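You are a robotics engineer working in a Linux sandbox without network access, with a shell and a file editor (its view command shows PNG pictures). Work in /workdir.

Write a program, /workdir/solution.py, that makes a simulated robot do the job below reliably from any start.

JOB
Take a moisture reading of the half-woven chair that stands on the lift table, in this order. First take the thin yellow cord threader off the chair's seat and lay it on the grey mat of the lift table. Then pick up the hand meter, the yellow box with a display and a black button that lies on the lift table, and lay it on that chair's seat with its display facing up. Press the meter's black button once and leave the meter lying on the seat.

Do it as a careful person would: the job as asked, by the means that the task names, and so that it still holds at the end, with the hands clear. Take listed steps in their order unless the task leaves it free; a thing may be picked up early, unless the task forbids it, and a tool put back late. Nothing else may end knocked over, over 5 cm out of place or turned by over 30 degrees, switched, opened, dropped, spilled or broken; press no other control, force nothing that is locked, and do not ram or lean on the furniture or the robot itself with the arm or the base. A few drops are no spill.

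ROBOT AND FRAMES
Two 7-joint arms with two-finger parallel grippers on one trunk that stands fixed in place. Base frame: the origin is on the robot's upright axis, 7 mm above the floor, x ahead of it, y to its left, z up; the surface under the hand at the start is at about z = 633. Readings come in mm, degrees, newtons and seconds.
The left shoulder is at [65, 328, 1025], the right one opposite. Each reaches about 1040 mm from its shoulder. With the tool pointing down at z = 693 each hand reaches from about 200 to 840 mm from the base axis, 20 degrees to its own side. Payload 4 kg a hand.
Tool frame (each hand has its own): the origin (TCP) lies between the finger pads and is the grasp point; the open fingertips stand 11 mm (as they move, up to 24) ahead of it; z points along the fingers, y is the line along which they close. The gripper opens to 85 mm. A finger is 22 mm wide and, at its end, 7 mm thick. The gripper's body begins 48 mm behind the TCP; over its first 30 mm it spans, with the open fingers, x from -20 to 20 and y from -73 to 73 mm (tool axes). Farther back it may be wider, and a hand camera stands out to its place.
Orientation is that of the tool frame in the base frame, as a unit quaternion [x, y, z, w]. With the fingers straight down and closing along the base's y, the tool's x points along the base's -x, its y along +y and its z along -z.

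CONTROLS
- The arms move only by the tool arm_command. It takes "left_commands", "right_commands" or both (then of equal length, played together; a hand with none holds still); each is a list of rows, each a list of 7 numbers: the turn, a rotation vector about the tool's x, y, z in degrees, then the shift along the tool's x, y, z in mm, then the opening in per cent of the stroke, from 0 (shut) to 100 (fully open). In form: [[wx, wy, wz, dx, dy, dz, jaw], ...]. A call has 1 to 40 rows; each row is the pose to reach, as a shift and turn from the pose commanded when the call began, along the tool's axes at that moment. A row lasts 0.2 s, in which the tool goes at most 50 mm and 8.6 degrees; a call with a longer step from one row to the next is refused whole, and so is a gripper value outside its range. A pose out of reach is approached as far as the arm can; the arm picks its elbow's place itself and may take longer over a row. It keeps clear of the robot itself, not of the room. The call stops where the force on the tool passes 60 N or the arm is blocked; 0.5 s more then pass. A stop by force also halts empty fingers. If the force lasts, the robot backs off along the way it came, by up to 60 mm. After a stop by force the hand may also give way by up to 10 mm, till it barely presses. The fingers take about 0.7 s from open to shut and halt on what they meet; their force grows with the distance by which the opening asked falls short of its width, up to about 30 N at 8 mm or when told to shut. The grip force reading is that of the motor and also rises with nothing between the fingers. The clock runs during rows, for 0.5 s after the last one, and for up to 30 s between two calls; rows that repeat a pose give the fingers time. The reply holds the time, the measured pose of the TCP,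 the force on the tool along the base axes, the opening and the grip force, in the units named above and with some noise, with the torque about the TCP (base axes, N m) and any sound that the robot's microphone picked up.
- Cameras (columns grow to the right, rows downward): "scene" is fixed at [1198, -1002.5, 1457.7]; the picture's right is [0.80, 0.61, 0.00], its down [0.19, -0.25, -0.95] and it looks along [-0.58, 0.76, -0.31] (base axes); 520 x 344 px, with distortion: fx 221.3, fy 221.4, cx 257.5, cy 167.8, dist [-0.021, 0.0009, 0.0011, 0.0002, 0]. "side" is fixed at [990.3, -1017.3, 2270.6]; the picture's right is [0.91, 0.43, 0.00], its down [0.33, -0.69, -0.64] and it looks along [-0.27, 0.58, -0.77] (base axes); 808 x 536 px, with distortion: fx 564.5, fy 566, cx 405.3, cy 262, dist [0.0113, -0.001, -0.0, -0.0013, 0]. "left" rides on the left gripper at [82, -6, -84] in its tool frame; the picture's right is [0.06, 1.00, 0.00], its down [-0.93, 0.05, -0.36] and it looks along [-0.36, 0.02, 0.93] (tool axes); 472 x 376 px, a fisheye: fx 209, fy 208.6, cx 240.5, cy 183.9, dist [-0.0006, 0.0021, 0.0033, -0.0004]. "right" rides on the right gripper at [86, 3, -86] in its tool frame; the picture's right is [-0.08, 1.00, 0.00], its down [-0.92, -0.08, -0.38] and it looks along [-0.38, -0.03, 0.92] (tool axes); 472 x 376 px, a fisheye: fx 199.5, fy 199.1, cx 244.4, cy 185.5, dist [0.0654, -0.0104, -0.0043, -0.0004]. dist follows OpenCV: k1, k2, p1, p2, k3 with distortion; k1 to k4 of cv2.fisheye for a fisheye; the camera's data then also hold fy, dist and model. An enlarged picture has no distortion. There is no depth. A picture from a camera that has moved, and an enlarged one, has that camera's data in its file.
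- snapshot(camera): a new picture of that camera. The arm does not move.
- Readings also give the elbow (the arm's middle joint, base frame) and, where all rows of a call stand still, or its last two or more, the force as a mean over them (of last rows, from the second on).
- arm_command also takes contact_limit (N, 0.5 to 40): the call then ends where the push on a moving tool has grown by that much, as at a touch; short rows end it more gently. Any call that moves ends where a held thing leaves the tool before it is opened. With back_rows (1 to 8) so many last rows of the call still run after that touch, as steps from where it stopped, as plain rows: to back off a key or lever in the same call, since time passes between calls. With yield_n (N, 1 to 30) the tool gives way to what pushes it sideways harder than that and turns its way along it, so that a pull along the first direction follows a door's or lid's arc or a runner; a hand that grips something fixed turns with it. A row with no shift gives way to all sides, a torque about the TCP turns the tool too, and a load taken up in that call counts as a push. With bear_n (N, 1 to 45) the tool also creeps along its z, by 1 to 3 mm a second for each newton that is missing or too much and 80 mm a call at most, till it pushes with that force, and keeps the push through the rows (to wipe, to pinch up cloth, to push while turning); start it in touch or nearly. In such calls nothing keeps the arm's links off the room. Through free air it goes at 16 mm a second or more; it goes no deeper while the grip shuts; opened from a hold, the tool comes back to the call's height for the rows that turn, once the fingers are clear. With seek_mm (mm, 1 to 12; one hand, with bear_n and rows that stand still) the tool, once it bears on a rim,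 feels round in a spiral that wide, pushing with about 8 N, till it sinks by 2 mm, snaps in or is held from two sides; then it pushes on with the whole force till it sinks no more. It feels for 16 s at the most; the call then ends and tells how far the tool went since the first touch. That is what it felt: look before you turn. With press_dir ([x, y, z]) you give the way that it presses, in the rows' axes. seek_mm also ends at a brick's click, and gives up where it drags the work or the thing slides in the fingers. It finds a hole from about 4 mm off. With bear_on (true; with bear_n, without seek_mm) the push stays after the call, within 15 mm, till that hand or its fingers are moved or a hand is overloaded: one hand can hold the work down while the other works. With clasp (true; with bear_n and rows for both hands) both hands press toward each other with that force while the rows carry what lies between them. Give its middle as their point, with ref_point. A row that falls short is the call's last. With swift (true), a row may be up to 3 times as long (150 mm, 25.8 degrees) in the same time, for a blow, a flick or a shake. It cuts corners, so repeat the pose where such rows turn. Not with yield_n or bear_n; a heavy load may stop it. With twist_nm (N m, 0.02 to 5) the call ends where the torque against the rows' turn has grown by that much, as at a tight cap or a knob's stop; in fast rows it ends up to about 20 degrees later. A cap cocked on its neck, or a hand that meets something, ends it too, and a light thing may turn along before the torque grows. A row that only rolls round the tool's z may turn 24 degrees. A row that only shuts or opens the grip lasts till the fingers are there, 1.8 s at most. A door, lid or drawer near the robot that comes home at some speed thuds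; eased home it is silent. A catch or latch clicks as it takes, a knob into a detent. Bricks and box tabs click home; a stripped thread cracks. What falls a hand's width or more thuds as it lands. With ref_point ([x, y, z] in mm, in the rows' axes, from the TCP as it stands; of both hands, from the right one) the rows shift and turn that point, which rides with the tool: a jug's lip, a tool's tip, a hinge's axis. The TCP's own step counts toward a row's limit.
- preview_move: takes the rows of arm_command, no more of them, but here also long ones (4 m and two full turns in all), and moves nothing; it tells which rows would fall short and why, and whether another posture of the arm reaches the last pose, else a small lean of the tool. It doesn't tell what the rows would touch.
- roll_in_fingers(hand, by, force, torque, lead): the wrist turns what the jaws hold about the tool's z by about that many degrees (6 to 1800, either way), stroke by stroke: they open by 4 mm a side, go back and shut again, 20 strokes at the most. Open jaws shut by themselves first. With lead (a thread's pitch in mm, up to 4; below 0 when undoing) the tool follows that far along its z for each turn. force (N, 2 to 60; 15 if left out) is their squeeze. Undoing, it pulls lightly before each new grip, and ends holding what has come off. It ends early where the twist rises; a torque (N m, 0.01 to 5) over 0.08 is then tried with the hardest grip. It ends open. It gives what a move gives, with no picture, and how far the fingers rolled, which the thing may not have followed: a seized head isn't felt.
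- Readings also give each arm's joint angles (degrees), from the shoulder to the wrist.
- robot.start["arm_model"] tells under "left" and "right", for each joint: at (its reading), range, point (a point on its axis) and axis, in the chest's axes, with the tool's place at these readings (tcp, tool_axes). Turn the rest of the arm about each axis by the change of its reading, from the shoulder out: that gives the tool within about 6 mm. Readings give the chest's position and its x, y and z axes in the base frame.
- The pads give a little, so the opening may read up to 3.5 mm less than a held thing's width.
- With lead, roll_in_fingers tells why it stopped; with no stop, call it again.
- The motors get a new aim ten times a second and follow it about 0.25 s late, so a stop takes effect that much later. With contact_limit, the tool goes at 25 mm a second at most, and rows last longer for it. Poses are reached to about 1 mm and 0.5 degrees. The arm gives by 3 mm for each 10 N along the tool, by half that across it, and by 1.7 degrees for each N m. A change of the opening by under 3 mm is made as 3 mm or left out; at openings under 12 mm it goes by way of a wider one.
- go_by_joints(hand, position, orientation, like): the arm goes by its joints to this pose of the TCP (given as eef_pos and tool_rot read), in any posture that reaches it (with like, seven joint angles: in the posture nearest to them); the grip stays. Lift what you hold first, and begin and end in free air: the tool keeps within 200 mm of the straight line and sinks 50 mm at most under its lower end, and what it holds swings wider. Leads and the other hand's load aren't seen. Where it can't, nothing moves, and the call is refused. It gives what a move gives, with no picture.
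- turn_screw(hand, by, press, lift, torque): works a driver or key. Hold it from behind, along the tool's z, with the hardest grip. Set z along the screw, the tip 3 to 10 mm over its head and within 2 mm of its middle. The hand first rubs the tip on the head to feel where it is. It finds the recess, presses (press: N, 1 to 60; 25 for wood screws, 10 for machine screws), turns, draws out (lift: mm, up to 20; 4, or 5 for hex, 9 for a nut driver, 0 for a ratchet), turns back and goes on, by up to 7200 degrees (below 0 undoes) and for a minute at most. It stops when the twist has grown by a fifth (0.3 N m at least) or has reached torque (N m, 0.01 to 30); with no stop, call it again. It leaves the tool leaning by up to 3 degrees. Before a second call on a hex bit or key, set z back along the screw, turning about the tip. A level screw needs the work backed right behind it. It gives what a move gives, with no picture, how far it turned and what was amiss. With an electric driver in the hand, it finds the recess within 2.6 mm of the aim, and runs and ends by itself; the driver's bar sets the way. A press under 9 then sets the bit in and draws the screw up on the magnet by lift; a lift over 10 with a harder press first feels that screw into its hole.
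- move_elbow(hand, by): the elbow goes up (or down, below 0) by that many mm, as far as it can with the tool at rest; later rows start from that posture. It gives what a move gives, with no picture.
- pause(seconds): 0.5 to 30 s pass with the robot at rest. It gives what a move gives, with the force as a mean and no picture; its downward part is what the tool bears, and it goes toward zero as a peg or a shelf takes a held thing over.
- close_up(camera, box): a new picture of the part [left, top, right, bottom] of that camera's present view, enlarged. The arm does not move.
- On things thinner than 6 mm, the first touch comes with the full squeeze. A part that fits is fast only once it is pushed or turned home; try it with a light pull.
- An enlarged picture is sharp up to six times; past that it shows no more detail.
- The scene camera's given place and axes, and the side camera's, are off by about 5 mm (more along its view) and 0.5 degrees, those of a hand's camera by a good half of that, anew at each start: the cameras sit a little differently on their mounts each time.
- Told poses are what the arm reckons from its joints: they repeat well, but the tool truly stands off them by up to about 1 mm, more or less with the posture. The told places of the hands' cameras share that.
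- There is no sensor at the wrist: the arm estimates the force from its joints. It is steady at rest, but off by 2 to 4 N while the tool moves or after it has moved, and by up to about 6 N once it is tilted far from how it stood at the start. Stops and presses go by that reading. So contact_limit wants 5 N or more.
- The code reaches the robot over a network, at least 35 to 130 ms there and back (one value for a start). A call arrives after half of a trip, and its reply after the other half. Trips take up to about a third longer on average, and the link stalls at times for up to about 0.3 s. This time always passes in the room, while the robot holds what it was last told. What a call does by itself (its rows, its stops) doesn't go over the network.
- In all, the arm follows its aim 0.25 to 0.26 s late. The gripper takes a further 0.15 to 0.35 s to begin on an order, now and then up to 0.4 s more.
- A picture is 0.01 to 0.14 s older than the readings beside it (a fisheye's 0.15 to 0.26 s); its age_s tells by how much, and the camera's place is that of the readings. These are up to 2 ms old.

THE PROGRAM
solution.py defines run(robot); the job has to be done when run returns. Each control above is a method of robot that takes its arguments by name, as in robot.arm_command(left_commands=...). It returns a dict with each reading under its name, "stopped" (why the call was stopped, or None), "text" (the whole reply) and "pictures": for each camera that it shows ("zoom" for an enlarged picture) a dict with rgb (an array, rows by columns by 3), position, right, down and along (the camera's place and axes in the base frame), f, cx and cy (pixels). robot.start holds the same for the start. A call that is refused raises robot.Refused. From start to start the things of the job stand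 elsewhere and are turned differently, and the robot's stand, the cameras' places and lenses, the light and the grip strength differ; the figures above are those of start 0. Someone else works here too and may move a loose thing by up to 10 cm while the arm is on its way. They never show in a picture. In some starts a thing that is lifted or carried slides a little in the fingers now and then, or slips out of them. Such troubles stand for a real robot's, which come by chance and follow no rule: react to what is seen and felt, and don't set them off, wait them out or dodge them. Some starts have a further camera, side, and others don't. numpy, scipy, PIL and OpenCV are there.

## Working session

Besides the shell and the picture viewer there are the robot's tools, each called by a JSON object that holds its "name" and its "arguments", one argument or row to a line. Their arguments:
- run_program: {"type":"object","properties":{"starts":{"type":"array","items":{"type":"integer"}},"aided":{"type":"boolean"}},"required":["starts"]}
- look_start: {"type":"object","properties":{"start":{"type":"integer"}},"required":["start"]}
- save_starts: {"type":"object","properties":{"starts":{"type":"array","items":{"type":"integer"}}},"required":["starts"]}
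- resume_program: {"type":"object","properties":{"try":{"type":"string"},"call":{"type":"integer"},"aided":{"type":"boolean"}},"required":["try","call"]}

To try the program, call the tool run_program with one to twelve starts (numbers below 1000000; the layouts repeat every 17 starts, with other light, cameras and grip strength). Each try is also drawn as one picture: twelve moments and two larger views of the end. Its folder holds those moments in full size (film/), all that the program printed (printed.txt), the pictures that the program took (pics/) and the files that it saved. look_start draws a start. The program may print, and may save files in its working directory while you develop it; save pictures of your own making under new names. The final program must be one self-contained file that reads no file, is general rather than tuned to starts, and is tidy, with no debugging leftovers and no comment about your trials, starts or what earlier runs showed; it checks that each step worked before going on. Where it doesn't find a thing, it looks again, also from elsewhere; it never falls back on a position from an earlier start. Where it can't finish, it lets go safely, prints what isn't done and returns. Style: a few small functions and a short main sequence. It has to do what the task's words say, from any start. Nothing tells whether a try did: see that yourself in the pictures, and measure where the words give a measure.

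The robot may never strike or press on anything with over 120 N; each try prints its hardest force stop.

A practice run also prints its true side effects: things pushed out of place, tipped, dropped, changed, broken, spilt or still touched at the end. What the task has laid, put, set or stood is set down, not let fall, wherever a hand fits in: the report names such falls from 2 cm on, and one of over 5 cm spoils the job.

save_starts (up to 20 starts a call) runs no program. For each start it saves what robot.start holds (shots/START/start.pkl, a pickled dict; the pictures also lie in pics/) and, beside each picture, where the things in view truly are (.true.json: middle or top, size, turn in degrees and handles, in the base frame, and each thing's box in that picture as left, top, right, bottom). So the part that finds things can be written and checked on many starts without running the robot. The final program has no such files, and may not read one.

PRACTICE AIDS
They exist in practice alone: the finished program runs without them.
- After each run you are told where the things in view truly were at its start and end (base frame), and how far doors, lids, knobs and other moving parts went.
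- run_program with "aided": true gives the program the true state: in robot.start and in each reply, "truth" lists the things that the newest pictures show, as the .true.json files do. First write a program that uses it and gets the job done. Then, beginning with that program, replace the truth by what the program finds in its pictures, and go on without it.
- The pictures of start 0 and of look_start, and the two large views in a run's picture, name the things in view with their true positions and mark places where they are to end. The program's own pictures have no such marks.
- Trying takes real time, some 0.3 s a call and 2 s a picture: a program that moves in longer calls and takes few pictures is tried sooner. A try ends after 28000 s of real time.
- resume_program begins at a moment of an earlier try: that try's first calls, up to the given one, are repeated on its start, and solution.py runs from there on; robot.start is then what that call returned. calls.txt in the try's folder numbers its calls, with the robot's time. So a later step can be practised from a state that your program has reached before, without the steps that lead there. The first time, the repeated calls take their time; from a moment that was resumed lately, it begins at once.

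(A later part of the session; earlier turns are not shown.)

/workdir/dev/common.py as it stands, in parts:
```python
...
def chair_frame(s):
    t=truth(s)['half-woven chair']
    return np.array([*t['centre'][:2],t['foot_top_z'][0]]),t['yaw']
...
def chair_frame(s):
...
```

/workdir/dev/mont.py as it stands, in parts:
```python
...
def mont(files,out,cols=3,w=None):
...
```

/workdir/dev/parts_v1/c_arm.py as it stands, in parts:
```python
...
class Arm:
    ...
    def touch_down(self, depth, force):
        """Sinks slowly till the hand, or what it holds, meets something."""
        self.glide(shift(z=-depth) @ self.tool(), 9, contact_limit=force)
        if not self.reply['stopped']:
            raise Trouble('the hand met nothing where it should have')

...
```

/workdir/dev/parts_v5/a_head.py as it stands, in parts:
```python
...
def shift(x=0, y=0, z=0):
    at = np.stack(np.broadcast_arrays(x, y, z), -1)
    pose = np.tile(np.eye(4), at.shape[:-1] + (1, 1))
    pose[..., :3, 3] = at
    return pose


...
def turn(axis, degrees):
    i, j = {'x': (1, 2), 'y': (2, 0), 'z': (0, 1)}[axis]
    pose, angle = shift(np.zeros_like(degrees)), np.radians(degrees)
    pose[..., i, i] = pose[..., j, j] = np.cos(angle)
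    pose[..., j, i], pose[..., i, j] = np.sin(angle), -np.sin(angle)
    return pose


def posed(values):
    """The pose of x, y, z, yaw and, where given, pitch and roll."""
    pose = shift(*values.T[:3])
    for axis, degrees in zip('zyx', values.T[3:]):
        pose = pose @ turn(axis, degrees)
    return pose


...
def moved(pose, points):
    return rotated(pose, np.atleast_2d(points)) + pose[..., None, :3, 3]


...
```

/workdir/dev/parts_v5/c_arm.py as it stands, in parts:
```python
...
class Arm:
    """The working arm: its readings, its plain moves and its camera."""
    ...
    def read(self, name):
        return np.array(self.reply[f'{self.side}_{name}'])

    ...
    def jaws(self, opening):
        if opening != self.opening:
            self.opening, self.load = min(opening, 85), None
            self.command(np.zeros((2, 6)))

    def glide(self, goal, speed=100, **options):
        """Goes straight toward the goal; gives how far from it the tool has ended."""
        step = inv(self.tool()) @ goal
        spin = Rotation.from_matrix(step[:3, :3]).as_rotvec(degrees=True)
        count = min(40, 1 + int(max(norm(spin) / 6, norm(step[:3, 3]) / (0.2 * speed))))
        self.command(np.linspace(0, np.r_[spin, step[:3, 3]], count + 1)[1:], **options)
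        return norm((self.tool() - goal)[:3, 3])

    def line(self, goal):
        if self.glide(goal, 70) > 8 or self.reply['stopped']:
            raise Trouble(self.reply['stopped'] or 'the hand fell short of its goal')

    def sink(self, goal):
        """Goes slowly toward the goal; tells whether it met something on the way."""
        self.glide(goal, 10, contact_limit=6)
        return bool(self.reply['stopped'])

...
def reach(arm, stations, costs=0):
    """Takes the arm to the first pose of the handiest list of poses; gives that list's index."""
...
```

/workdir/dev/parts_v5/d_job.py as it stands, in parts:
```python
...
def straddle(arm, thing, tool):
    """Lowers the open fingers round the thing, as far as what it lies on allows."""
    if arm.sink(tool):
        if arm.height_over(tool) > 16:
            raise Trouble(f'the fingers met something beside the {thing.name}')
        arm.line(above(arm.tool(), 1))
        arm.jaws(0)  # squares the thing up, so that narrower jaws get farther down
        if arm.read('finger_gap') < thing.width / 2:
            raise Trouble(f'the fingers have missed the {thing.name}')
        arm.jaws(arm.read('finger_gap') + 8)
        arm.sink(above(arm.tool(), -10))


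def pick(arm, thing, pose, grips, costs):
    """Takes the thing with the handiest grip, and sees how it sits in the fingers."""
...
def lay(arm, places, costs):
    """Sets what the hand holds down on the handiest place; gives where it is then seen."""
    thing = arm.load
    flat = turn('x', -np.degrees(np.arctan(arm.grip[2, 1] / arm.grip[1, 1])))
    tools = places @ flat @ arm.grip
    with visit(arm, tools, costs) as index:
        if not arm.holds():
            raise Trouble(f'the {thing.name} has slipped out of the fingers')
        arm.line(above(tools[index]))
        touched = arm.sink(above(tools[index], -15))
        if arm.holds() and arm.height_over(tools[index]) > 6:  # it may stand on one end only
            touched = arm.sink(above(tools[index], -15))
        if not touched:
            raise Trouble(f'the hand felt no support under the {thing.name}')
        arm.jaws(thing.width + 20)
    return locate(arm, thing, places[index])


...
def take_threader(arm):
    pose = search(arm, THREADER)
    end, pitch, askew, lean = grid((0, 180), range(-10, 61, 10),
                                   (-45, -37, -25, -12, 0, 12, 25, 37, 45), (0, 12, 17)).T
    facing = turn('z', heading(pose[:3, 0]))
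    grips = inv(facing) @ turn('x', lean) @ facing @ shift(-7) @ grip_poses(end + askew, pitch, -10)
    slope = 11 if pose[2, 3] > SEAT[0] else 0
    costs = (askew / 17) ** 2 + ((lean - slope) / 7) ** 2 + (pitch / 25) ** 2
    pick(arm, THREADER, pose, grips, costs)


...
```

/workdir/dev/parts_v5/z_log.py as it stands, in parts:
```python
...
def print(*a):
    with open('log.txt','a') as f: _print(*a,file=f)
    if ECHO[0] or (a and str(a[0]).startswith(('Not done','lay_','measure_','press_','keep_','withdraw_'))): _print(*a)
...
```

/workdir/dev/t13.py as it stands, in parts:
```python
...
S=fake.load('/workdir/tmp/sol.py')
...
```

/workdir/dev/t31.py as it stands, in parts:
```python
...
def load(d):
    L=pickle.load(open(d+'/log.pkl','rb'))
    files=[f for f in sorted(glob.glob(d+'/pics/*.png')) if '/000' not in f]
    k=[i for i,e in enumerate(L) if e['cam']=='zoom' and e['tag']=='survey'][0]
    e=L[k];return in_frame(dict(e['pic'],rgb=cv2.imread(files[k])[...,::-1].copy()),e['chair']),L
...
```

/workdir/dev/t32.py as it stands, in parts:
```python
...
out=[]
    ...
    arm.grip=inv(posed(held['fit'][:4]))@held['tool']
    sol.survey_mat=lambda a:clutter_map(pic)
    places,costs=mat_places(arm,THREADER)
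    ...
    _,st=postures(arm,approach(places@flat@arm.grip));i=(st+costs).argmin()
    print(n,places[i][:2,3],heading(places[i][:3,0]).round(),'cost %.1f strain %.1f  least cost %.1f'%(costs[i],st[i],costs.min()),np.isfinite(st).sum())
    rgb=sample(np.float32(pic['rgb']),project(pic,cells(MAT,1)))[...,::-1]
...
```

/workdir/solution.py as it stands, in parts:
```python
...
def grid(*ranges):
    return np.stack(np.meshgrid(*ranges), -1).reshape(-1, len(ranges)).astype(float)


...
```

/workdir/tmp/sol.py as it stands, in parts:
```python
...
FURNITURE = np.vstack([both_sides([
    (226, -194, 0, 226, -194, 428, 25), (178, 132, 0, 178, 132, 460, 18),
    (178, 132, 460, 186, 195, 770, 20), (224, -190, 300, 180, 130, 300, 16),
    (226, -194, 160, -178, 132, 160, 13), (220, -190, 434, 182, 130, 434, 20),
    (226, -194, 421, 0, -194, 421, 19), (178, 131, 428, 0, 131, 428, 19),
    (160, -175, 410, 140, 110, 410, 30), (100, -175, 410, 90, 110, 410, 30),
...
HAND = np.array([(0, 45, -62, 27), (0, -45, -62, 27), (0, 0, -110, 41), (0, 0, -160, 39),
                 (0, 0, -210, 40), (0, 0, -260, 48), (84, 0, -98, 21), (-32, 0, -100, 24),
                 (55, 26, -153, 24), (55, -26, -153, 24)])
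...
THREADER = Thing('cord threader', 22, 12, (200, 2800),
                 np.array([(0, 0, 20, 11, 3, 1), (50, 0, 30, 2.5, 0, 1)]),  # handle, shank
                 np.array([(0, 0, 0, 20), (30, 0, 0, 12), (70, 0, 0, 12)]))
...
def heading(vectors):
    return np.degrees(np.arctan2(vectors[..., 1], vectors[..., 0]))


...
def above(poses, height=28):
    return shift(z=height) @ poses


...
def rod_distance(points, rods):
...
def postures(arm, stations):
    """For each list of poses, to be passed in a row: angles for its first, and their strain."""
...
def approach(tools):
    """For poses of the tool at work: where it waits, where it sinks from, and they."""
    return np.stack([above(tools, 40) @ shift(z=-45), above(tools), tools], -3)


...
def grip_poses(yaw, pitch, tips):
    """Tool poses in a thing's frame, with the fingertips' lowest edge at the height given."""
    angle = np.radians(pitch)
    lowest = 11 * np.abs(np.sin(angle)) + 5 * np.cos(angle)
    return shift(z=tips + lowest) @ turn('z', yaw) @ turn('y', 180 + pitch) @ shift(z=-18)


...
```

{"name": "resume_program", "arguments": {
  "try": "018_start14289",
  "call": 26,
  "aided": true
}}

```text
start 14289: the program ran to its end; ended at 44 s after 6 calls; force stops 0; side effects: chair work is still touched; picture: runs/020_start14289/film.png
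truly, at the start (base frame, mm): cord threader middle [813.0, -231.0, 1090.0], turned -120.0 degrees; lift table mat top [605.0, -147.0, 642.0], turned -134.0 degrees; moisture meter middle [526.0, -545.0, 655.0], turned 37.0 degrees; half-woven chair middle [677.0, -200.0, 1037.0], turned -131.0 degrees; moisture meter read button middle [536.0, -559.0, 674.0], slid to -0.0 (shut 0.0, open 4.0); dark tie cord middle [382.0, -383.0, 796.0]
truly, at the end (base frame, mm): cord threader middle [813.0, -231.0, 1090.0], turned -120.0 degrees; lift table mat top [605.0, -147.0, 642.0], turned -134.0 degrees; moisture meter middle [526.0, -545.0, 655.0], turned 37.0 degrees; half-woven chair middle [677.0, -200.0, 1037.0], turned -131.0 degrees; moisture meter read button middle [536.0, -559.0, 674.0], slid to -0.0 (shut 0.0, open 4.0); white tie cord middle [812.0, 106.0, 795.0]
truly, parts that move: moisture meter read button slides from 0 (shut) to 4 (open) mm: -0 at the start, -0 to -0 on the way, -0 at the end
[-96.4 106.3 468.3] [-57.  50. -65.] y [45. 85. 26.] 50.0 [0.3, -0.6, 2.0] [-0.04, 0.39, -0.1] stopped in row 13 (right hand): the force on the tool changed by as much as was asked; the commanded pose now lies on the row's line, as far along as the tool got
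cord threader [-67.7 125.7 447.3] 11.199999999999989 [105.0, 22.0, 14.0] [1081.0, 1099.0]
moisture meter [357.6 116.6  12.3] 168.2 [50.0, 134.0, 26.0] [642.0, 668.0]
half-woven chair [ -1.4   3.  394.3] 0.19999999999998863 [494.0, 428.0, 790.0] [642.0, 1433.0]
```

{"name": "resume_program", "arguments": {
  "try": "018_start14289",
  "call": 27,
  "aided": true
}}

```text
start 14289: the program ran to its end; ended at 46 s after 6 calls; force stops 0; side effects: the hand isn't clear of threader; picture: runs/021_start14289/film.png
truly, at the start (base frame, mm): cord threader middle [813.0, -231.0, 1090.0], turned -120.0 degrees; lift table mat top [605.0, -147.0, 642.0], turned -134.0 degrees; moisture meter middle [526.0, -545.0, 655.0], turned 37.0 degrees; half-woven chair middle [677.0, -200.0, 1037.0], turned -131.0 degrees; moisture meter read button middle [536.0, -559.0, 674.0], slid to -0.0 (shut 0.0, open 4.0); dark tie cord middle [382.0, -383.0, 796.0]
truly, at the end (base frame, mm): cord threader middle [813.0, -231.0, 1090.0], turned -120.0 degrees; lift table mat top [605.0, -147.0, 642.0], turned -134.0 degrees; moisture meter middle [526.0, -545.0, 655.0], turned 37.0 degrees; half-woven chair middle [677.0, -200.0, 1037.0], turned -131.0 degrees; moisture meter read button middle [536.0, -559.0, 674.0], slid to -0.0 (shut 0.0, open 4.0); white tie cord middle [812.0, 106.0, 795.0]
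truly, parts that move: moisture meter read button slides from 0 (shut) to 4 (open) mm: -0 at the start, -0 to -0 on the way, -0 at the end
[-96.7 106.6 469.4] [-57.  50. -65.] y [45. 85. 26.] 50.0 [1.9, 1.1, 0.1] [-0.08, 0.5, -0.27] None
cord threader [-67.7 125.7 447.3] 11.199999999999989 [105.0, 22.0, 14.0] [1081.0, 1099.0]
moisture meter [357.6 116.6  12.3] 168.2 [50.0, 134.0, 26.0] [642.0, 668.0]
half-woven chair [ -1.4   3.  394.3] 0.19999999999998863 [494.0, 428.0, 790.0] [642.0, 1433.0]
```

{"name": "resume_program", "arguments": {
  "try": "018_start14289",
  "call": 28,
  "aided": true
}}

```text
start 14289: the program ran to its end; ended at 47 s after 6 calls; force stops 1, the hardest at 60 N; side effects: threader is still touched; picture: runs/022_start14289/film.png
truly, at the start (base frame, mm): cord threader middle [813.0, -231.0, 1090.0], turned -120.0 degrees; lift table mat top [605.0, -147.0, 642.0], turned -134.0 degrees; moisture meter middle [526.0, -545.0, 655.0], turned 37.0 degrees; half-woven chair middle [677.0, -200.0, 1037.0], turned -131.0 degrees; moisture meter read button middle [536.0, -559.0, 674.0], slid to -0.0 (shut 0.0, open 4.0); dark tie cord middle [382.0, -383.0, 796.0]
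truly, at the end (base frame, mm): cord threader middle [819.0, -214.0, 1088.0], turned -132.0 degrees; lift table mat top [605.0, -147.0, 642.0], turned -134.0 degrees; moisture meter middle [526.0, -545.0, 655.0], turned 37.0 degrees; half-woven chair middle [681.0, -200.0, 1037.0], turned -132.0 degrees; moisture meter read button middle [536.0, -559.0, 674.0], slid to -0.0 (shut 0.0, open 4.0); white tie cord middle [811.0, 104.0, 793.0]
truly, parts that move: moisture meter read button slides from 0 (shut) to 4 (open) mm: -0 at the start, -0 to -0 on the way, -0 at the end
[-99.   99.7 477. ] [-58.  50. -64.] y [45. 86. 26.] 0.0 [1.1, 1.6, 0.9] [-0.16, 0.32, -0.17] stopped in row 1 (right hand): the force on the tool passed its limit at 60 N (the readings are from after the stop); the commanded pose is now the measured one
cord threader [-84.4 119.1 445.3] -0.8000000000000114 [105.0, 22.0, 14.0] [1081.0, 1095.0]
moisture meter [357.6 116.6  12.3] 168.2 [50.0, 134.0, 26.0] [642.0, 668.0]
half-woven chair [ -4.1   6.  394.3] -0.8000000000000114 [494.0, 428.0, 790.0] [642.0, 1433.0]
```

{"name": "resume_program", "arguments": {
  "try": "019_start14289",
  "call": 80,
  "aided": true
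}}

```text
start 14289: the program ran to its end; ended at 127 s after 6 calls; force stops 0; side effects: meter is still touched; picture: runs/023_start14289/film.png
truly, at the start (base frame, mm): cord threader middle [813.0, -231.0, 1090.0], turned -120.0 degrees; lift table mat top [605.0, -147.0, 642.0], turned -134.0 degrees; moisture meter middle [526.0, -545.0, 655.0], turned 37.0 degrees; half-woven chair middle [677.0, -200.0, 1037.0], turned -131.0 degrees; moisture meter read button middle [536.0, -559.0, 674.0], slid to -0.0 (shut 0.0, open 4.0); dark tie cord middle [382.0, -383.0, 796.0]
truly, at the end (base frame, mm): cord threader middle [489.0, -361.0, 649.0], turned -58.0 degrees; lift table mat top [605.0, -147.0, 642.0], turned -134.0 degrees; moisture meter middle [602.0, -269.0, 1105.0], turned -40.0 degrees; half-woven chair middle [677.0, -200.0, 1037.0], turned -131.0 degrees; moisture meter read button middle [590.0, -284.0, 1120.0], slid to -0.0 (shut 0.0, open 4.0); dark tie cord middle [382.0, -383.0, 797.0]
truly, parts that move: moisture meter read button slides from 0 (shut) to 4 (open) mm: -0 at the start, -0 to -0 on the way, -0 at the end; air stapler trigger slides from 0 (shut) to 6 (open) mm: -0 at the start, -0 to -0 on the way, -0 at the end; blue pliers handle turns from 0 (shut) to 110 (open) degrees: 62 at the start, 62 to 62 on the way, 62 at the end; lift table platform slides from -200 (shut) to 120 (open) mm: -0 at the start, -0 to -0 on the way, -0 at the end; lift table outer arms turns from -30 (shut) to 25 (open) degrees: -0 at the start, -0 to -0 on the way, -0 at the end; lift table inner arms turns from -60 (shut) to 50 (open) degrees: -0 at the start, -0 to -0 on the way, -0 at the end
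[102.7  -7.4 487.1] [-34.  -1. -94.] y [ -2. 100.  -0.] 50.0 [0.6, -0.7, -0.6] [0.06, 0.2, 0.01] stopped in row 3 (right hand): the force on the tool changed by as much as was asked; the commanded pose now lies on the row's line, as far along as the tool got
cord threader [243.5 -32.4   6.3] 73.19999999999999 [105.0, 22.0, 14.0] [642.0, 656.0]
moisture meter [ 99.9  -8.  462.3] 91.19999999999999 [50.0, 134.0, 26.0] [1081.0, 1129.0]
half-woven chair [ -1.4   3.  394.3] 0.19999999999998863 [494.0, 428.0, 790.0] [642.0, 1433.0]
```

```bash
cd /workdir/dev && python3 - <<'E'
import glob,cv2,mont
f=sorted(glob.glob('../runs/023*/pics/*zoom.png'))[-3:]+sorted(glob.glob('../runs/020*/pics/*zoom.png'))[-3:]
mont.mont([cv2.resize(cv2.imread(x),(500,500)) for x in f],'/workdir/tmp/m.png',3)
E
cat parts/a_head.py parts/b_see.py parts/c_arm.py parts/d_job.py > ../solution.py && cat >> ../solution.py <<'E'

def run(robot):
    import pickle
    np.set_printoptions(suppress=True,precision=1,linewidth=200)
    s0=pickle.load(open('/workdir/shots/9/start.pkl','rb')) if 'arm_model' not in robot.start else robot.start
    class R:
        start=dict(robot.start,arm_model=s0['arm_model']);Refused=robot.Refused
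        def __getattr__(s,n): return getattr(robot,n)
    arm=Arm(R(),'right',posed(np.array([677,-200,642.3,-131.2]))@shift(0,0,0))
    arm.jaws(0)
    def tool(x,y,z): return shift(x,y,z)@turn('x',30)@turn('z',-90+20)@turn('y',180)@shift(11,0,-24)
    print(tool(0,0,0))
    reach(arm,np.array([[tool(-100,60,480)]]))
    for x in (-75,-100,-125,-150):
        o=[]
        for y in (50,65,80,90,100,110,120,130,140):
            arm.glide(tool(x,y,456),60)
            t=arm.sink(tool(x,y,420))
            p=moved(arm.tool(),[(-11,0,24),(11,0,24)])
            o.append('%d:%.1f(%.0f)'%(y,p[:,2].min(),arm.read('force')[2])+('' if t else '!'))
            arm.glide(tool(x,y,456),60)
        print(x,' '.join(o))
E
```

```text
(no output)
```

View /workdir/tmp/m.png

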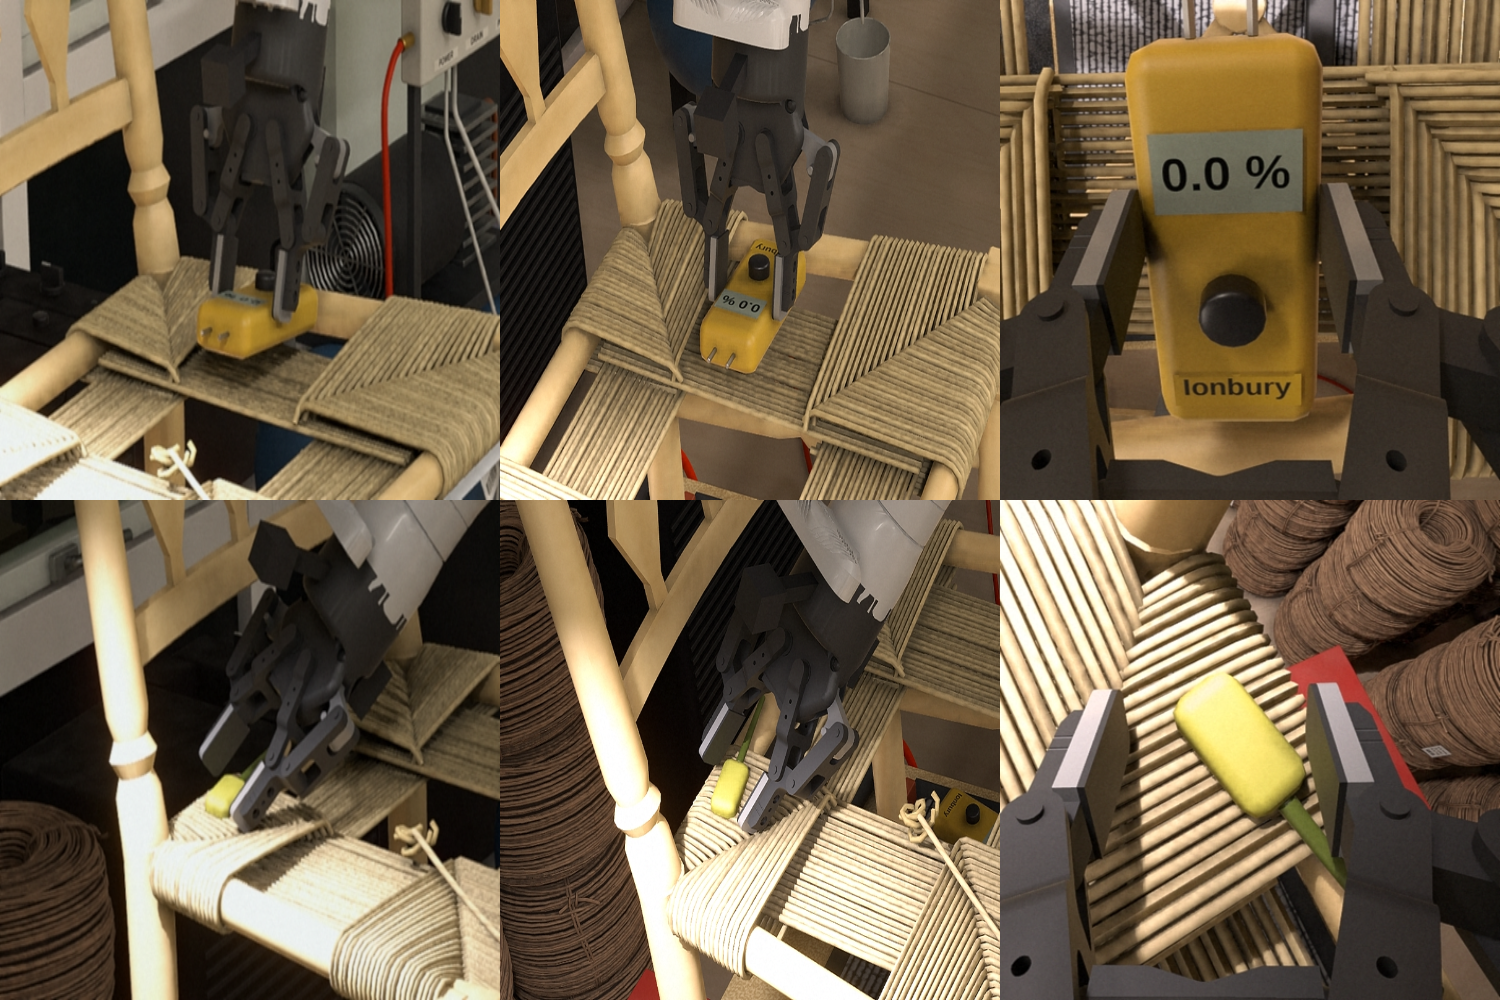

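```bash
cd /workdir/dev && python3 - <<'E'
from sol import *
np.set_printoptions(suppress=True,precision=2,linewidth=200)
for yaw in (-90,90):
  for lean in (30,40):
    T=shift(-125,140,456)@turn('x',lean)@turn('z',yaw)@turn('y',180)
    print(yaw,lean,T[:3,0],T[:3,2],(rod_distance(moved(T@shift(0,0,-24),HAND[:,:3]),FURNITURE)-HAND[:,3]))
E
```

```text
-90 30 [-0.    0.87  0.5 ] [ 0.    0.5  -0.87] [ 24.72   2.27  31.16  67.53  97.21 120.73 -16.74  67.01  42.94  30.29]
-90 40 [-0.    0.77  0.64] [ 0.    0.64 -0.77] [ 38.87  12.39  47.12  87.4  123.42 153.16   8.76  68.1   68.59  56.45]
90 30 [-0.   -0.87 -0.5 ] [ 0.    0.5  -0.87] [  2.27  24.72  31.16  67.53  97.21 120.73  60.88  21.51 108.67 117.87]
90 40 [-0.   -0.77 -0.64] [ 0.    0.64 -0.77] [ 12.39  38.87  47.12  87.4  123.42 153.16  37.47  36.85  87.32  92.31]
```

```bash
cd /workdir && sed -i "s/turn('x',30)@turn('z',-90+20)@turn('y',180)@shift(11,0,-24)/turn('x',36)@turn('z',90)@turn('y',180)@shift(-11,0,-24)/; s/for x in (-75,-100,-125,-150)/for x in (-80,-95,-110,-125)/; /print(tool(0,0,0))/d" solution.py && tail -22 solution.py
```

```text
        print('Not done:', ', '.join(step.__name__.replace('_', ' ') for step in steps))

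def run(robot):
    import pickle
    np.set_printoptions(suppress=True,precision=1,linewidth=200)
    s0=pickle.load(open('/workdir/shots/9/start.pkl','rb')) if 'arm_model' not in robot.start else robot.start
    class R:
        start=dict(robot.start,arm_model=s0['arm_model']);Refused=robot.Refused
        def __getattr__(s,n): return getattr(robot,n)
    arm=Arm(R(),'right',posed(np.array([677,-200,642.3,-131.2]))@shift(0,0,0))
    arm.jaws(0)
    def tool(x,y,z): return shift(x,y,z)@turn('x',36)@turn('z',90)@turn('y',180)@shift(-11,0,-24)
    reach(arm,np.array([[tool(-100,60,480)]]))
    for x in (-80,-95,-110,-125):
        o=[]
        for y in (50,65,80,90,100,110,120,130,140):
            arm.glide(tool(x,y,456),60)
            t=arm.sink(tool(x,y,420))
            p=moved(arm.tool(),[(-11,0,24),(11,0,24)])
            o.append('%d:%.1f(%.0f)'%(y,p[:,2].min(),arm.read('force')[2])+('' if t else '!'))
            arm.glide(tool(x,y,456),60)
        print(x,' '.join(o))
```

{"name": "resume_program", "arguments": {
  "try": "019_start14289",
  "call": 57
}}

```text
start 14289: the program crashed; ended at 98 s after 1 calls; force stops 0; side effects: none; picture: runs/024_start14289/film.png
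truly, at the start (base frame, mm): cord threader middle [813.0, -231.0, 1090.0], turned -120.0 degrees; lift table mat top [605.0, -147.0, 642.0], turned -134.0 degrees; moisture meter middle [526.0, -545.0, 655.0], turned 37.0 degrees; half-woven chair middle [677.0, -200.0, 1037.0], turned -131.0 degrees; moisture meter read button middle [536.0, -559.0, 674.0], slid to -0.0 (shut 0.0, open 4.0); dark tie cord middle [382.0, -383.0, 796.0]
truly, at the end (base frame, mm): cord threader middle [489.0, -361.0, 649.0], turned -58.0 degrees; lift table mat top [605.0, -147.0, 642.0], turned -134.0 degrees; moisture meter middle [526.0, -545.0, 655.0], turned 37.0 degrees; half-woven chair middle [677.0, -200.0, 1037.0], turned -131.0 degrees; moisture meter read button middle [536.0, -559.0, 674.0], slid to -0.0 (shut 0.0, open 4.0); dark tie cord middle [382.0, -383.0, 797.0]; awl middle [455.0, -436.0, 656.0], turned 40.0 degrees
truly, parts that move: moisture meter read button slides from 0 (shut) to 4 (open) mm: -0 at the start, -0 to -0 on the way, -0 at the end; air stapler trigger slides from 0 (shut) to 6 (open) mm: -0 at the start, -0 to -0 on the way, -0 at the end; blue pliers handle turns from 0 (shut) to 110 (open) degrees: 62 at the start, 62 to 62 on the way, 62 at the end; lift table platform slides from -200 (shut) to 120 (open) mm: -0 at the start, -0 to -0 on the way, -0 at the end; lift table outer arms turns from -30 (shut) to 25 (open) degrees: -0 at the start, -0 to -0 on the way, -0 at the end; lift table inner arms turns from -60 (shut) to 50 (open) degrees: -0 at the start, -0 to -0 on the way, -0 at the end
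Traceback (most recent call last):
  File "solution.py", line 860, in run
    reach(arm,np.array([[tool(-100,60,480)]]))
    ~~~~~^^^^^^^^^^^^^^^^^^^^^^^^^^^^^^^^^^^^^
  File "solution.py", line 526, in reach
    raise Trouble('the arm has no clear way there')
<run_path>.Trouble: the arm has no clear way there
```

```bash
cd /workdir && python3 - <<'E'
s=open('solution.py').read()
a=s.index("    def tool(x,y,z): return");b=s.index("    for x in (-80,-95")
s=s[:a]+"""    G=grid(range(0,360,15),(30,40))
    ors=turn('z',G[:,0])@turn('y',180+G[:,1])@shift(11,0,-24)
    ors=np.vstack([ors,turn('z',G[:,0])@turn('y',180-G[:,1])@shift(-11,0,-24)])
    k=reach(arm,np.stack([shift(-80,50,490)@ors,shift(-80,140,456)@ors,shift(-125,140,452)@ors],1))
    print(ors[k][:3,2])
    def tool(x,y,z): return shift(x,y,z)@ors[k]
"""+s[b:]
open('solution.py','w').write(s)
E
```

```text
(no output)
```

{"name": "resume_program", "arguments": {
  "try": "019_start14289",
  "call": 57
}}

```text
start 14289: the program ran to its end; ended at 294 s after 112 calls; force stops 0; side effects: none; picture: runs/025_start14289/film.png
truly, at the start (base frame, mm): cord threader middle [813.0, -231.0, 1090.0], turned -120.0 degrees; lift table mat top [605.0, -147.0, 642.0], turned -134.0 degrees; moisture meter middle [526.0, -545.0, 655.0], turned 37.0 degrees; half-woven chair middle [677.0, -200.0, 1037.0], turned -131.0 degrees; moisture meter read button middle [536.0, -559.0, 674.0], slid to -0.0 (shut 0.0, open 4.0); dark tie cord middle [382.0, -383.0, 796.0]
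truly, at the end (base frame, mm): cord threader middle [489.0, -361.0, 649.0], turned -58.0 degrees; lift table mat top [605.0, -147.0, 642.0], turned -134.0 degrees; moisture meter middle [526.0, -545.0, 655.0], turned 37.0 degrees; half-woven chair middle [677.0, -200.0, 1037.0], turned -131.0 degrees; moisture meter read button middle [536.0, -559.0, 674.0], slid to -0.0 (shut 0.0, open 4.0); white tie cord middle [812.0, 106.0, 795.0]
truly, parts that move: moisture meter read button slides from 0 (shut) to 4 (open) mm: -0 at the start, -0 to -0 on the way, -0 at the end
[-0.3  0.6 -0.8]
-80 50:440.8(3) 65:438.5(1) 80:438.6(2) 90:438.5(2) 100:438.6(0) 110:438.7(2) 120:438.6(1) 130:442.3(3) 140:441.3(2)
-95 50:442.6(2) 65:438.6(1) 80:438.6(1) 90:438.4(0) 100:438.4(1) 110:438.5(2) 120:438.5(-0) 130:442.4(0) 140:441.4(1)
-110 50:444.6(1) 65:442.0(1) 80:438.6(1) 90:438.6(2) 100:438.6(2) 110:438.6(2) 120:438.5(0) 130:442.3(1) 140:441.2(1)
-125 50:446.3(2) 65:444.3(1) 80:438.6(2) 90:440.9(-0) 100:438.6(2) 110:438.5(-0) 120:438.4(0) 130:442.0(1) 140:441.3(1)
```

```bash
cd /workdir/dev && cat > t33.py <<'E'
import numpy as np,common as cm,sys
import sol as S
from sol import *
np.set_printoptions(suppress=True,precision=1,linewidth=220)
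class R: pass
P=range(10,71,10);A=(-55,-45,-37,-30,-25,-18,-12);Ln=(0,5,10,17)
G=np.array([(l,p,a) for l in Ln for p in P for a in A],float)
pose=posed(np.r_[-96,117,446,11]);facing=turn('z',11)
grips=inv(facing)@turn('x',G[:,0])@facing@shift(-7)@grip_poses(G[:,2],G[:,1],-10)
res=[]
for s in range(17):
  side='left' if s in(3,14) else 'right'
  r=R();r.start=cm.start(s);o,yaw=cm.chair_frame(s)
  arm=Arm(r,side,posed(np.r_[o,yaw]))
  q,st=postures(arm,approach(pose@grips))
  st=st-norm((q-arm.read('joint angles'))*[1,1,1,1,1,1,.4],axis=1)/90
  res.append(st)
res=np.array(res);np.save('res33.npy',res)
hand=(rod_distance(moved(approach(pose@grips),HAND[:,:3]),FURNITURE)-HAND[:,3]).min((1,2))
for l in Ln:
  print('lean',l,'askew',A)
  for p in P:
    k=(G[:,0]==l)&(G[:,1]==p)
    print('  pitch',p,' | '.join('n%2d s%4.1f h%3d'%(np.isfinite(c).sum(),np.median(c[np.isfinite(c)]) if np.isfinite(c).any() else 0,h) for c,h in zip(res[:,k].T,hand[k])))
for s in range(17):
  print(s,[ '%s %.1f'%(G[k][(res[s][k]+(G[k,2]/17)**2+(G[k,1]/25)**2).argmin()].astype(int),(res[s][k]+(G[k,2]/17)**2+(G[k,1]/25)**2).min()) for k in [G[:,0]==l for l in Ln]])
E
python3 t33.py
```

```text
lean 0 askew (-55, -45, -37, -30, -25, -18, -12)
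  pitch 10 n 0 s 0.0 h-26 | n 0 s 0.0 h-23 | n 0 s 0.0 h-28 | n 0 s 0.0 h-32 | n 0 s 0.0 h-35 | n 0 s 0.0 h-37 | n 0 s 0.0 h-38
  pitch 20 n 0 s 0.0 h -6 | n 0 s 0.0 h-15 | n 0 s 0.0 h-21 | n 0 s 0.0 h-27 | n 0 s 0.0 h-31 | n 0 s 0.0 h-35 | n 0 s 0.0 h-39
  pitch 30 n 8 s 4.8 h  3 | n 0 s 0.0 h -6 | n 0 s 0.0 h-14 | n 0 s 0.0 h-21 | n 0 s 0.0 h-26 | n 0 s 0.0 h-32 | n 0 s 0.0 h-36
  pitch 40 n15 s 2.3 h 13 | n15 s 4.6 h  1 | n 0 s 0.0 h -7 | n 0 s 0.0 h-14 | n 0 s 0.0 h-19 | n 0 s 0.0 h-25 | n 0 s 0.0 h-29
  pitch 50 n15 s 0.4 h 23 | n15 s 2.8 h 10 | n17 s 4.7 h  1 | n 0 s 0.0 h -6 | n 0 s 0.0 h-11 | n 0 s 0.0 h-17 | n 0 s 0.0 h-20
  pitch 60 n15 s 1.7 h 16 | n17 s 1.7 h 16 | n17 s 2.8 h 10 | n17 s 4.4 h  3 | n 0 s 0.0 h -5 | n 0 s 0.0 h-19 | n 0 s 0.0 h-29
  pitch 70 n 0 s 0.0 h -3 | n17 s 4.6 h  1 | n 0 s 0.0 h  0 | n 0 s 0.0 h -2 | n 0 s 0.0 h -3 | n 0 s 0.0 h-13 | n 0 s 0.0 h-25
lean 5 askew (-55, -45, -37, -30, -25, -18, -12)
  pitch 10 n 0 s 0.0 h-15 | n 0 s 0.0 h-16 | n 0 s 0.0 h-21 | n 0 s 0.0 h-25 | n 0 s 0.0 h-27 | n 0 s 0.0 h-30 | n 0 s 0.0 h-32
  pitch 20 n 1 s 5.8 h  0 | n 0 s 0.0 h -8 | n 0 s 0.0 h-15 | n 0 s 0.0 h-20 | n 0 s 0.0 h-24 | n 0 s 0.0 h-28 | n 0 s 0.0 h-32
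  pitch 30 n11 s 3.0 h  9 | n 0 s 0.0 h  0 | n 0 s 0.0 h -8 | n 0 s 0.0 h-15 | n 0 s 0.0 h-20 | n 0 s 0.0 h-26 | n 0 s 0.0 h-31
  pitch 40 n15 s 1.2 h 18 | n15 s 3.6 h  7 | n 0 s 0.0 h -2 | n 0 s 0.0 h-10 | n 0 s 0.0 h-15 | n 0 s 0.0 h-23 | n 0 s 0.0 h-28
  pitch 50 n15 s 0.0 h 25 | n15 s 2.0 h 15 | n17 s 4.0 h  5 | n 0 s 0.0 h -3 | n 0 s 0.0 h -9 | n 0 s 0.0 h-16 | n 0 s 0.0 h-21
  pitch 60 n16 s 3.2 h  9 | n17 s 2.2 h 14 | n17 s 2.3 h 13 | n17 s 4.0 h  5 | n 0 s 0.0 h  0 | n 0 s 0.0 h-13 | n 0 s 0.0 h-23
  pitch 70 n 0 s 0.0 h-10 | n 0 s 0.0 h -3 | n 0 s 0.0 h -4 | n 0 s 0.0 h -5 | n 0 s 0.0 h -6 | n 0 s 0.0 h-11 | n 0 s 0.0 h-22
lean 10 askew (-55, -45, -37, -30, -25, -18, -12)
  pitch 10 n 0 s 0.0 h -3 | n 0 s 0.0 h -9 | n 0 s 0.0 h-14 | n 0 s 0.0 h-18 | n 0 s 0.0 h-20 | n 0 s 0.0 h-23 | n 0 s 0.0 h-24
  pitch 20 n 2 s 3.6 h  6 | n 0 s 0.0 h -1 | n 0 s 0.0 h -8 | n 0 s 0.0 h-13 | n 0 s 0.0 h-17 | n 0 s 0.0 h-21 | n 0 s 0.0 h-24
  pitch 30 n15 s 1.8 h 15 | n15 s 4.0 h  5 | n 0 s 0.0 h -2 | n 0 s 0.0 h -9 | n 0 s 0.0 h-14 | n 0 s 0.0 h-20 | n 0 s 0.0 h-25
  pitch 40 n15 s 0.1 h 24 | n15 s 2.5 h 12 | n15 s 4.4 h  2 | n 0 s 0.0 h -5 | n 0 s 0.0 h-10 | n 0 s 0.0 h-18 | n 0 s 0.0 h-24
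  pitch 50 n15 s 1.4 h 18 | n16 s 1.1 h 19 | n17 s 3.1 h  9 | n17 s 4.9 h  0 | n 0 s 0.0 h -5 | n 0 s 0.0 h-14 | n 0 s 0.0 h-20
  pitch 60 n17 s 4.7 h  1 | n17 s 3.3 h  8 | n17 s 2.7 h 11 | n17 s 3.5 h  7 | n17 s 4.8 h  1 | n 0 s 0.0 h -6 | n 0 s 0.0 h-16
  pitch 70 n 0 s 0.0 h-17 | n 0 s 0.0 h -8 | n 0 s 0.0 h -8 | n 0 s 0.0 h -9 | n 0 s 0.0 h -8 | n 0 s 0.0 h -8 | n 0 s 0.0 h-20
lean 17 askew (-55, -45, -37, -30, -25, -18, -12)
  pitch 10 n 0 s 0.0 h  6 | n 0 s 0.0 h  0 | n 0 s 0.0 h -4 | n 0 s 0.0 h -8 | n 0 s 0.0 h-10 | n 0 s 0.0 h-12 | n 0 s 0.0 h-14
  pitch 20 n 9 s 1.8 h 15 | n 9 s 4.2 h  7 | n 8 s 5.3 h  1 | n 0 s 0.0 h -3 | n 0 s 0.0 h -7 | n 0 s 0.0 h-11 | n 0 s 0.0 h-14
  pitch 30 n15 s 0.2 h 24 | n15 s 2.2 h 13 | n15 s 3.8 h  5 | n 0 s 0.0 h  0 | n 0 s 0.0 h -5 | n 0 s 0.0 h-10 | n 0 s 0.0 h-15
  pitch 40 n15 s 1.3 h 18 | n15 s 1.2 h 19 | n15 s 2.9 h 10 | n15 s 4.5 h  2 | n 0 s 0.0 h -3 | n 0 s 0.0 h-10 | n 0 s 0.0 h-16
  pitch 50 n15 s 3.5 h  7 | n17 s 3.0 h 10 | n17 s 2.2 h 14 | n17 s 3.7 h  6 | n 0 s 0.0 h  0 | n 0 s 0.0 h -8 | n 0 s 0.0 h-15
  pitch 60 n 0 s 0.0 h -8 | n17 s 4.9 h  0 | n17 s 4.1 h  4 | n17 s 4.2 h  3 | n17 s 4.3 h  3 | n 0 s 0.0 h -4 | n 0 s 0.0 h-11
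  pitch 70 n 0 s 0.0 h-26 | n 0 s 0.0 h-14 | n 0 s 0.0 h-14 | n 0 s 0.0 h-14 | n 0 s 0.0 h-12 | n 0 s 0.0 h -9 | n 0 s 0.0 h-15
0 ['[  0  60 -30] 13.2', '[  5  60 -37] 12.8', '[ 10  40 -37] 11.7', '[ 17  30 -37] 10.0']
1 ['[  0  60 -30] 13.2', '[  5  50 -37] 12.7', '[ 10  40 -37] 11.7', '[ 17  40 -30] 10.2']
2 ['[  0  60 -30] 13.2', '[  5  50 -37] 12.7', '[ 10  40 -37] 11.7', '[ 17  30 -37] 10.0']
3 ['[  0  60 -30] 13.2', '[  5  60 -37] 12.8', '[ 10  50 -30] 12.1', '[ 17  50 -30] 10.9']
4 ['[  0  60 -30] 13.2', '[  5  60 -37] 12.8', '[ 10  40 -37] 11.7', '[ 17  30 -37] 10.0']
5 ['[  0  60 -30] 13.2', '[  5  50 -37] 12.7', '[ 10  40 -37] 11.7', '[ 17  40 -30] 10.2']
6 ['[  0  60 -30] 13.2', '[  5  50 -37] 12.7', '[ 10  40 -37] 11.7', '[ 17  30 -37] 10.0']
7 ['[  0  60 -30] 13.2', '[  5  50 -37] 12.7', '[ 10  40 -37] 11.7', '[ 17  30 -37] 10.0']
8 ['[  0  60 -30] 13.2', '[  5  60 -37] 12.8', '[ 10  40 -37] 11.7', '[ 17  30 -37] 10.0']
9 ['[  0  60 -30] 13.2', '[  5  50 -37] 12.7', '[ 10  40 -37] 11.7', '[ 17  30 -37] 10.0']
10 ['[  0  60 -30] 13.2', '[  5  50 -37] 12.7', '[ 10  40 -37] 11.7', '[ 17  30 -37] 10.0']
11 ['[  0  60 -30] 13.2', '[  5  50 -37] 12.7', '[ 10  50 -37] 11.9', '[ 17  30 -37] 10.0']
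12 ['[  0  60 -30] 13.2', '[  5  50 -37] 12.8', '[ 10  40 -37] 11.7', '[ 17  30 -37] 10.0']
13 ['[  0  60 -30] 13.2', '[  5  60 -37] 12.8', '[ 10  40 -37] 11.7', '[ 17  30 -37] 10.0']
14 ['[  0  60 -30] 13.2', '[  5  60 -37] 12.8', '[ 10  50 -30] 12.1', '[ 17  50 -30] 10.9']
15 ['[  0  60 -30] 13.2', '[  5  50 -37] 12.7', '[ 10  40 -37] 11.7', '[ 17  30 -37] 10.0']
16 ['[  0  60 -30] 13.2', '[  5  50 -37] 12.7', '[ 10  40 -37] 11.7', '[ 17  30 -37] 10.0']
```

```bash
cd /workdir/dev && python3 - <<'E'
p='parts/d_job.py';s=open(p).read()
a=s.index("    end, pitch, askew, lean = grid");b=s.index("    pick(arm, THREADER")
s=s[:a]+"""    end, pitch, askew, lean = grid((0, 180), (-10, 0, 10, 20, 30, 40, 48, 53),
                                   (-45, -39, -28, -14, 0, 14, 28, 39, 45), (0, 5, 12)).T
    facing = turn('z', heading(pose[:3, 0]))
    grips = inv(facing) @ turn('x', lean) @ facing @ shift(-5) @ grip_poses(end + askew, pitch, -10)
    costs = (askew / 20) ** 2 + ((lean - 3) / 4) ** 2 + (pitch / 30) ** 2
"""+s[b:]
old="        arm.line(above(arm.tool(), 1))\n"
assert old in s
s=s.replace(old,"        arm.line(above(arm.tool(), 4))  # the fingers grow longer as they shut\n")
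old="""one end only
            touched = arm.sink(above(tools[index], -15))
"""
assert old in s
s=s.replace(old,"""one end only
            touched = arm.sink(above(tools[index], -15), force=14)
""")
open(p,'w').write(s)
p='parts/c_arm.py';s=open(p).read()
s=s.replace("def sink(self, goal):","def sink(self, goal, force=6):").replace("contact_limit=6","contact_limit=force")
open(p,'w').write(s)
E
./build.sh final /workdir/dev/sol.py; ./build.sh dev
cat > t34.py <<'E'
import numpy as np,common as cm,sys
import sol as S
from sol import *
np.set_printoptions(suppress=True,precision=1,linewidth=220)
class R: pass
G=grid((0, 180), (-10, 0, 10, 20, 30, 40, 48, 53),(-45, -39, -28, -14, 0, 14, 28, 39, 45), (0, 5, 12)).astype(int)
for s in (0,1,3,9,14):
  side='left' if s in(3,14) else 'right'
  r=R();r.start=cm.start(s);o,yaw=cm.chair_frame(s)
  arm=Arm(r,side,posed(np.r_[o,yaw]));got={}
  S.pick=lambda a,t,p,g,c:got.update(g=g,c=c);out=[]
  for v in ((-96,117,11),(-106,125,11),(-88,128,12),(-113,110,0),(-96,117,-20)):
        pose=posed(np.r_[v[:2],446,v[2]]);S.search=lambda a,t:pose
        S.take_threader(arm);q,st=postures(arm,approach(pose@got['g']))
        tot=st+got['c'];out.append(f"{np.isfinite(tot).sum():3d}/{st[tot.argmin()]:.1f} {G[tot.argmin()]}")
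  print(s,' '.join(out))
E
python3 t34.py
sed "s/^    sol.survey_mat=/    arm.grip=shift(-5)@grip_poses(0,53,-4)\n    sol.survey_mat=/" t32.py > t35.py; python3 t35.py '016*' '017*' | awk '{printf "%s; ", $0} END {print ""}' | sed 's/least cost//g'
```

```text
0  19/4.3 [  0  53 -39   5]  10/6.1 [  0  53 -39   5]   9/4.9 [  0  53 -45   5]  30/2.0 [  0  48 -39   5]  38/1.7 [  0  48 -28   5]
1  19/2.7 [  0  53 -45   5]  10/4.3 [  0  53 -45   5]   9/4.7 [  0  53 -45   5]  30/1.5 [  0  48 -39   5]  40/1.3 [  0  48 -28   5]
3  10/4.1 [  0  53 -39   5]   6/6.1 [  0  53 -39   5]   8/4.7 [  0  53 -45   5]   4/4.6 [  0  53 -28   5]   4/4.2 [  0  53 -14   5]
9  19/2.7 [  0  53 -45   5]  10/4.3 [  0  53 -45   5]   9/4.7 [  0  53 -45   5]  32/1.6 [  0  48 -39   5]  44/1.6 [  0  48 -28   5]
14   9/4.4 [  0  53 -39   5]   4/6.8 [  0  53 -39   5]   7/6.1 [  0  53 -39   5]   4/5.7 [  0  53 -28   5]   4/4.9 [  0  53 -14   5]
237 [260. -70.] 90.0 cost 0.3 strain 3.8   0.0 64; 301 [255. -70.] 90.0 cost 0.3 strain 4.1   0.0 38; 302 [255. -55.] 70.0 cost 0.1 strain 4.0   0.0 76; 303 [255. -70.] 90.0 cost 0.2 strain 4.8   0.0 68; 304 [235. -75.] 80.0 cost 0.3 strain 4.3   0.0 57; 305 [260. -65.] 90.0 cost 0.2 strain 4.3   0.0 57; 309 [250. -70.] 80.0 cost 0.4 strain 4.5   0.0 74; 310 [255. -70.] 90.0 cost 0.4 strain 4.3   0.0 45; 313 [245. -65.] 80.0 cost 0.1 strain 3.6   0.0 51; 315 [275.   5.] 10.0 cost 1.4 strain 4.2   0.0 70; 400 [255. -70.] 90.0 cost 0.6 strain 4.4   0.0 63; 401 [255. -65.] 60.0 cost 0.0 strain 3.7   0.0 78; 402 [255. -70.] 90.0 cost 0.5 strain 4.4   0.0 40; 403 [255. -65.] 90.0 cost 0.3 strain 4.1   0.0 59; 404 [290.  10.] 0.0 cost 0.0 strain 4.1   0.0 86; 405 [250. -65.] 80.0 cost 0.2 strain 4.5   0.0 56; 406 [260. -65.] 90.0 cost 0.4 strain 3.7   0.0 67; 407 [240. -70.]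 80.0 cost 0.2 strain 4.4   0.0 39; 411 [255. -65.] 90.0 cost 0.2 strain 4.6   0.0 43; 416 [250. -70.] 40.0 cost 0.1 strain 4.0   0.0 66; 
```

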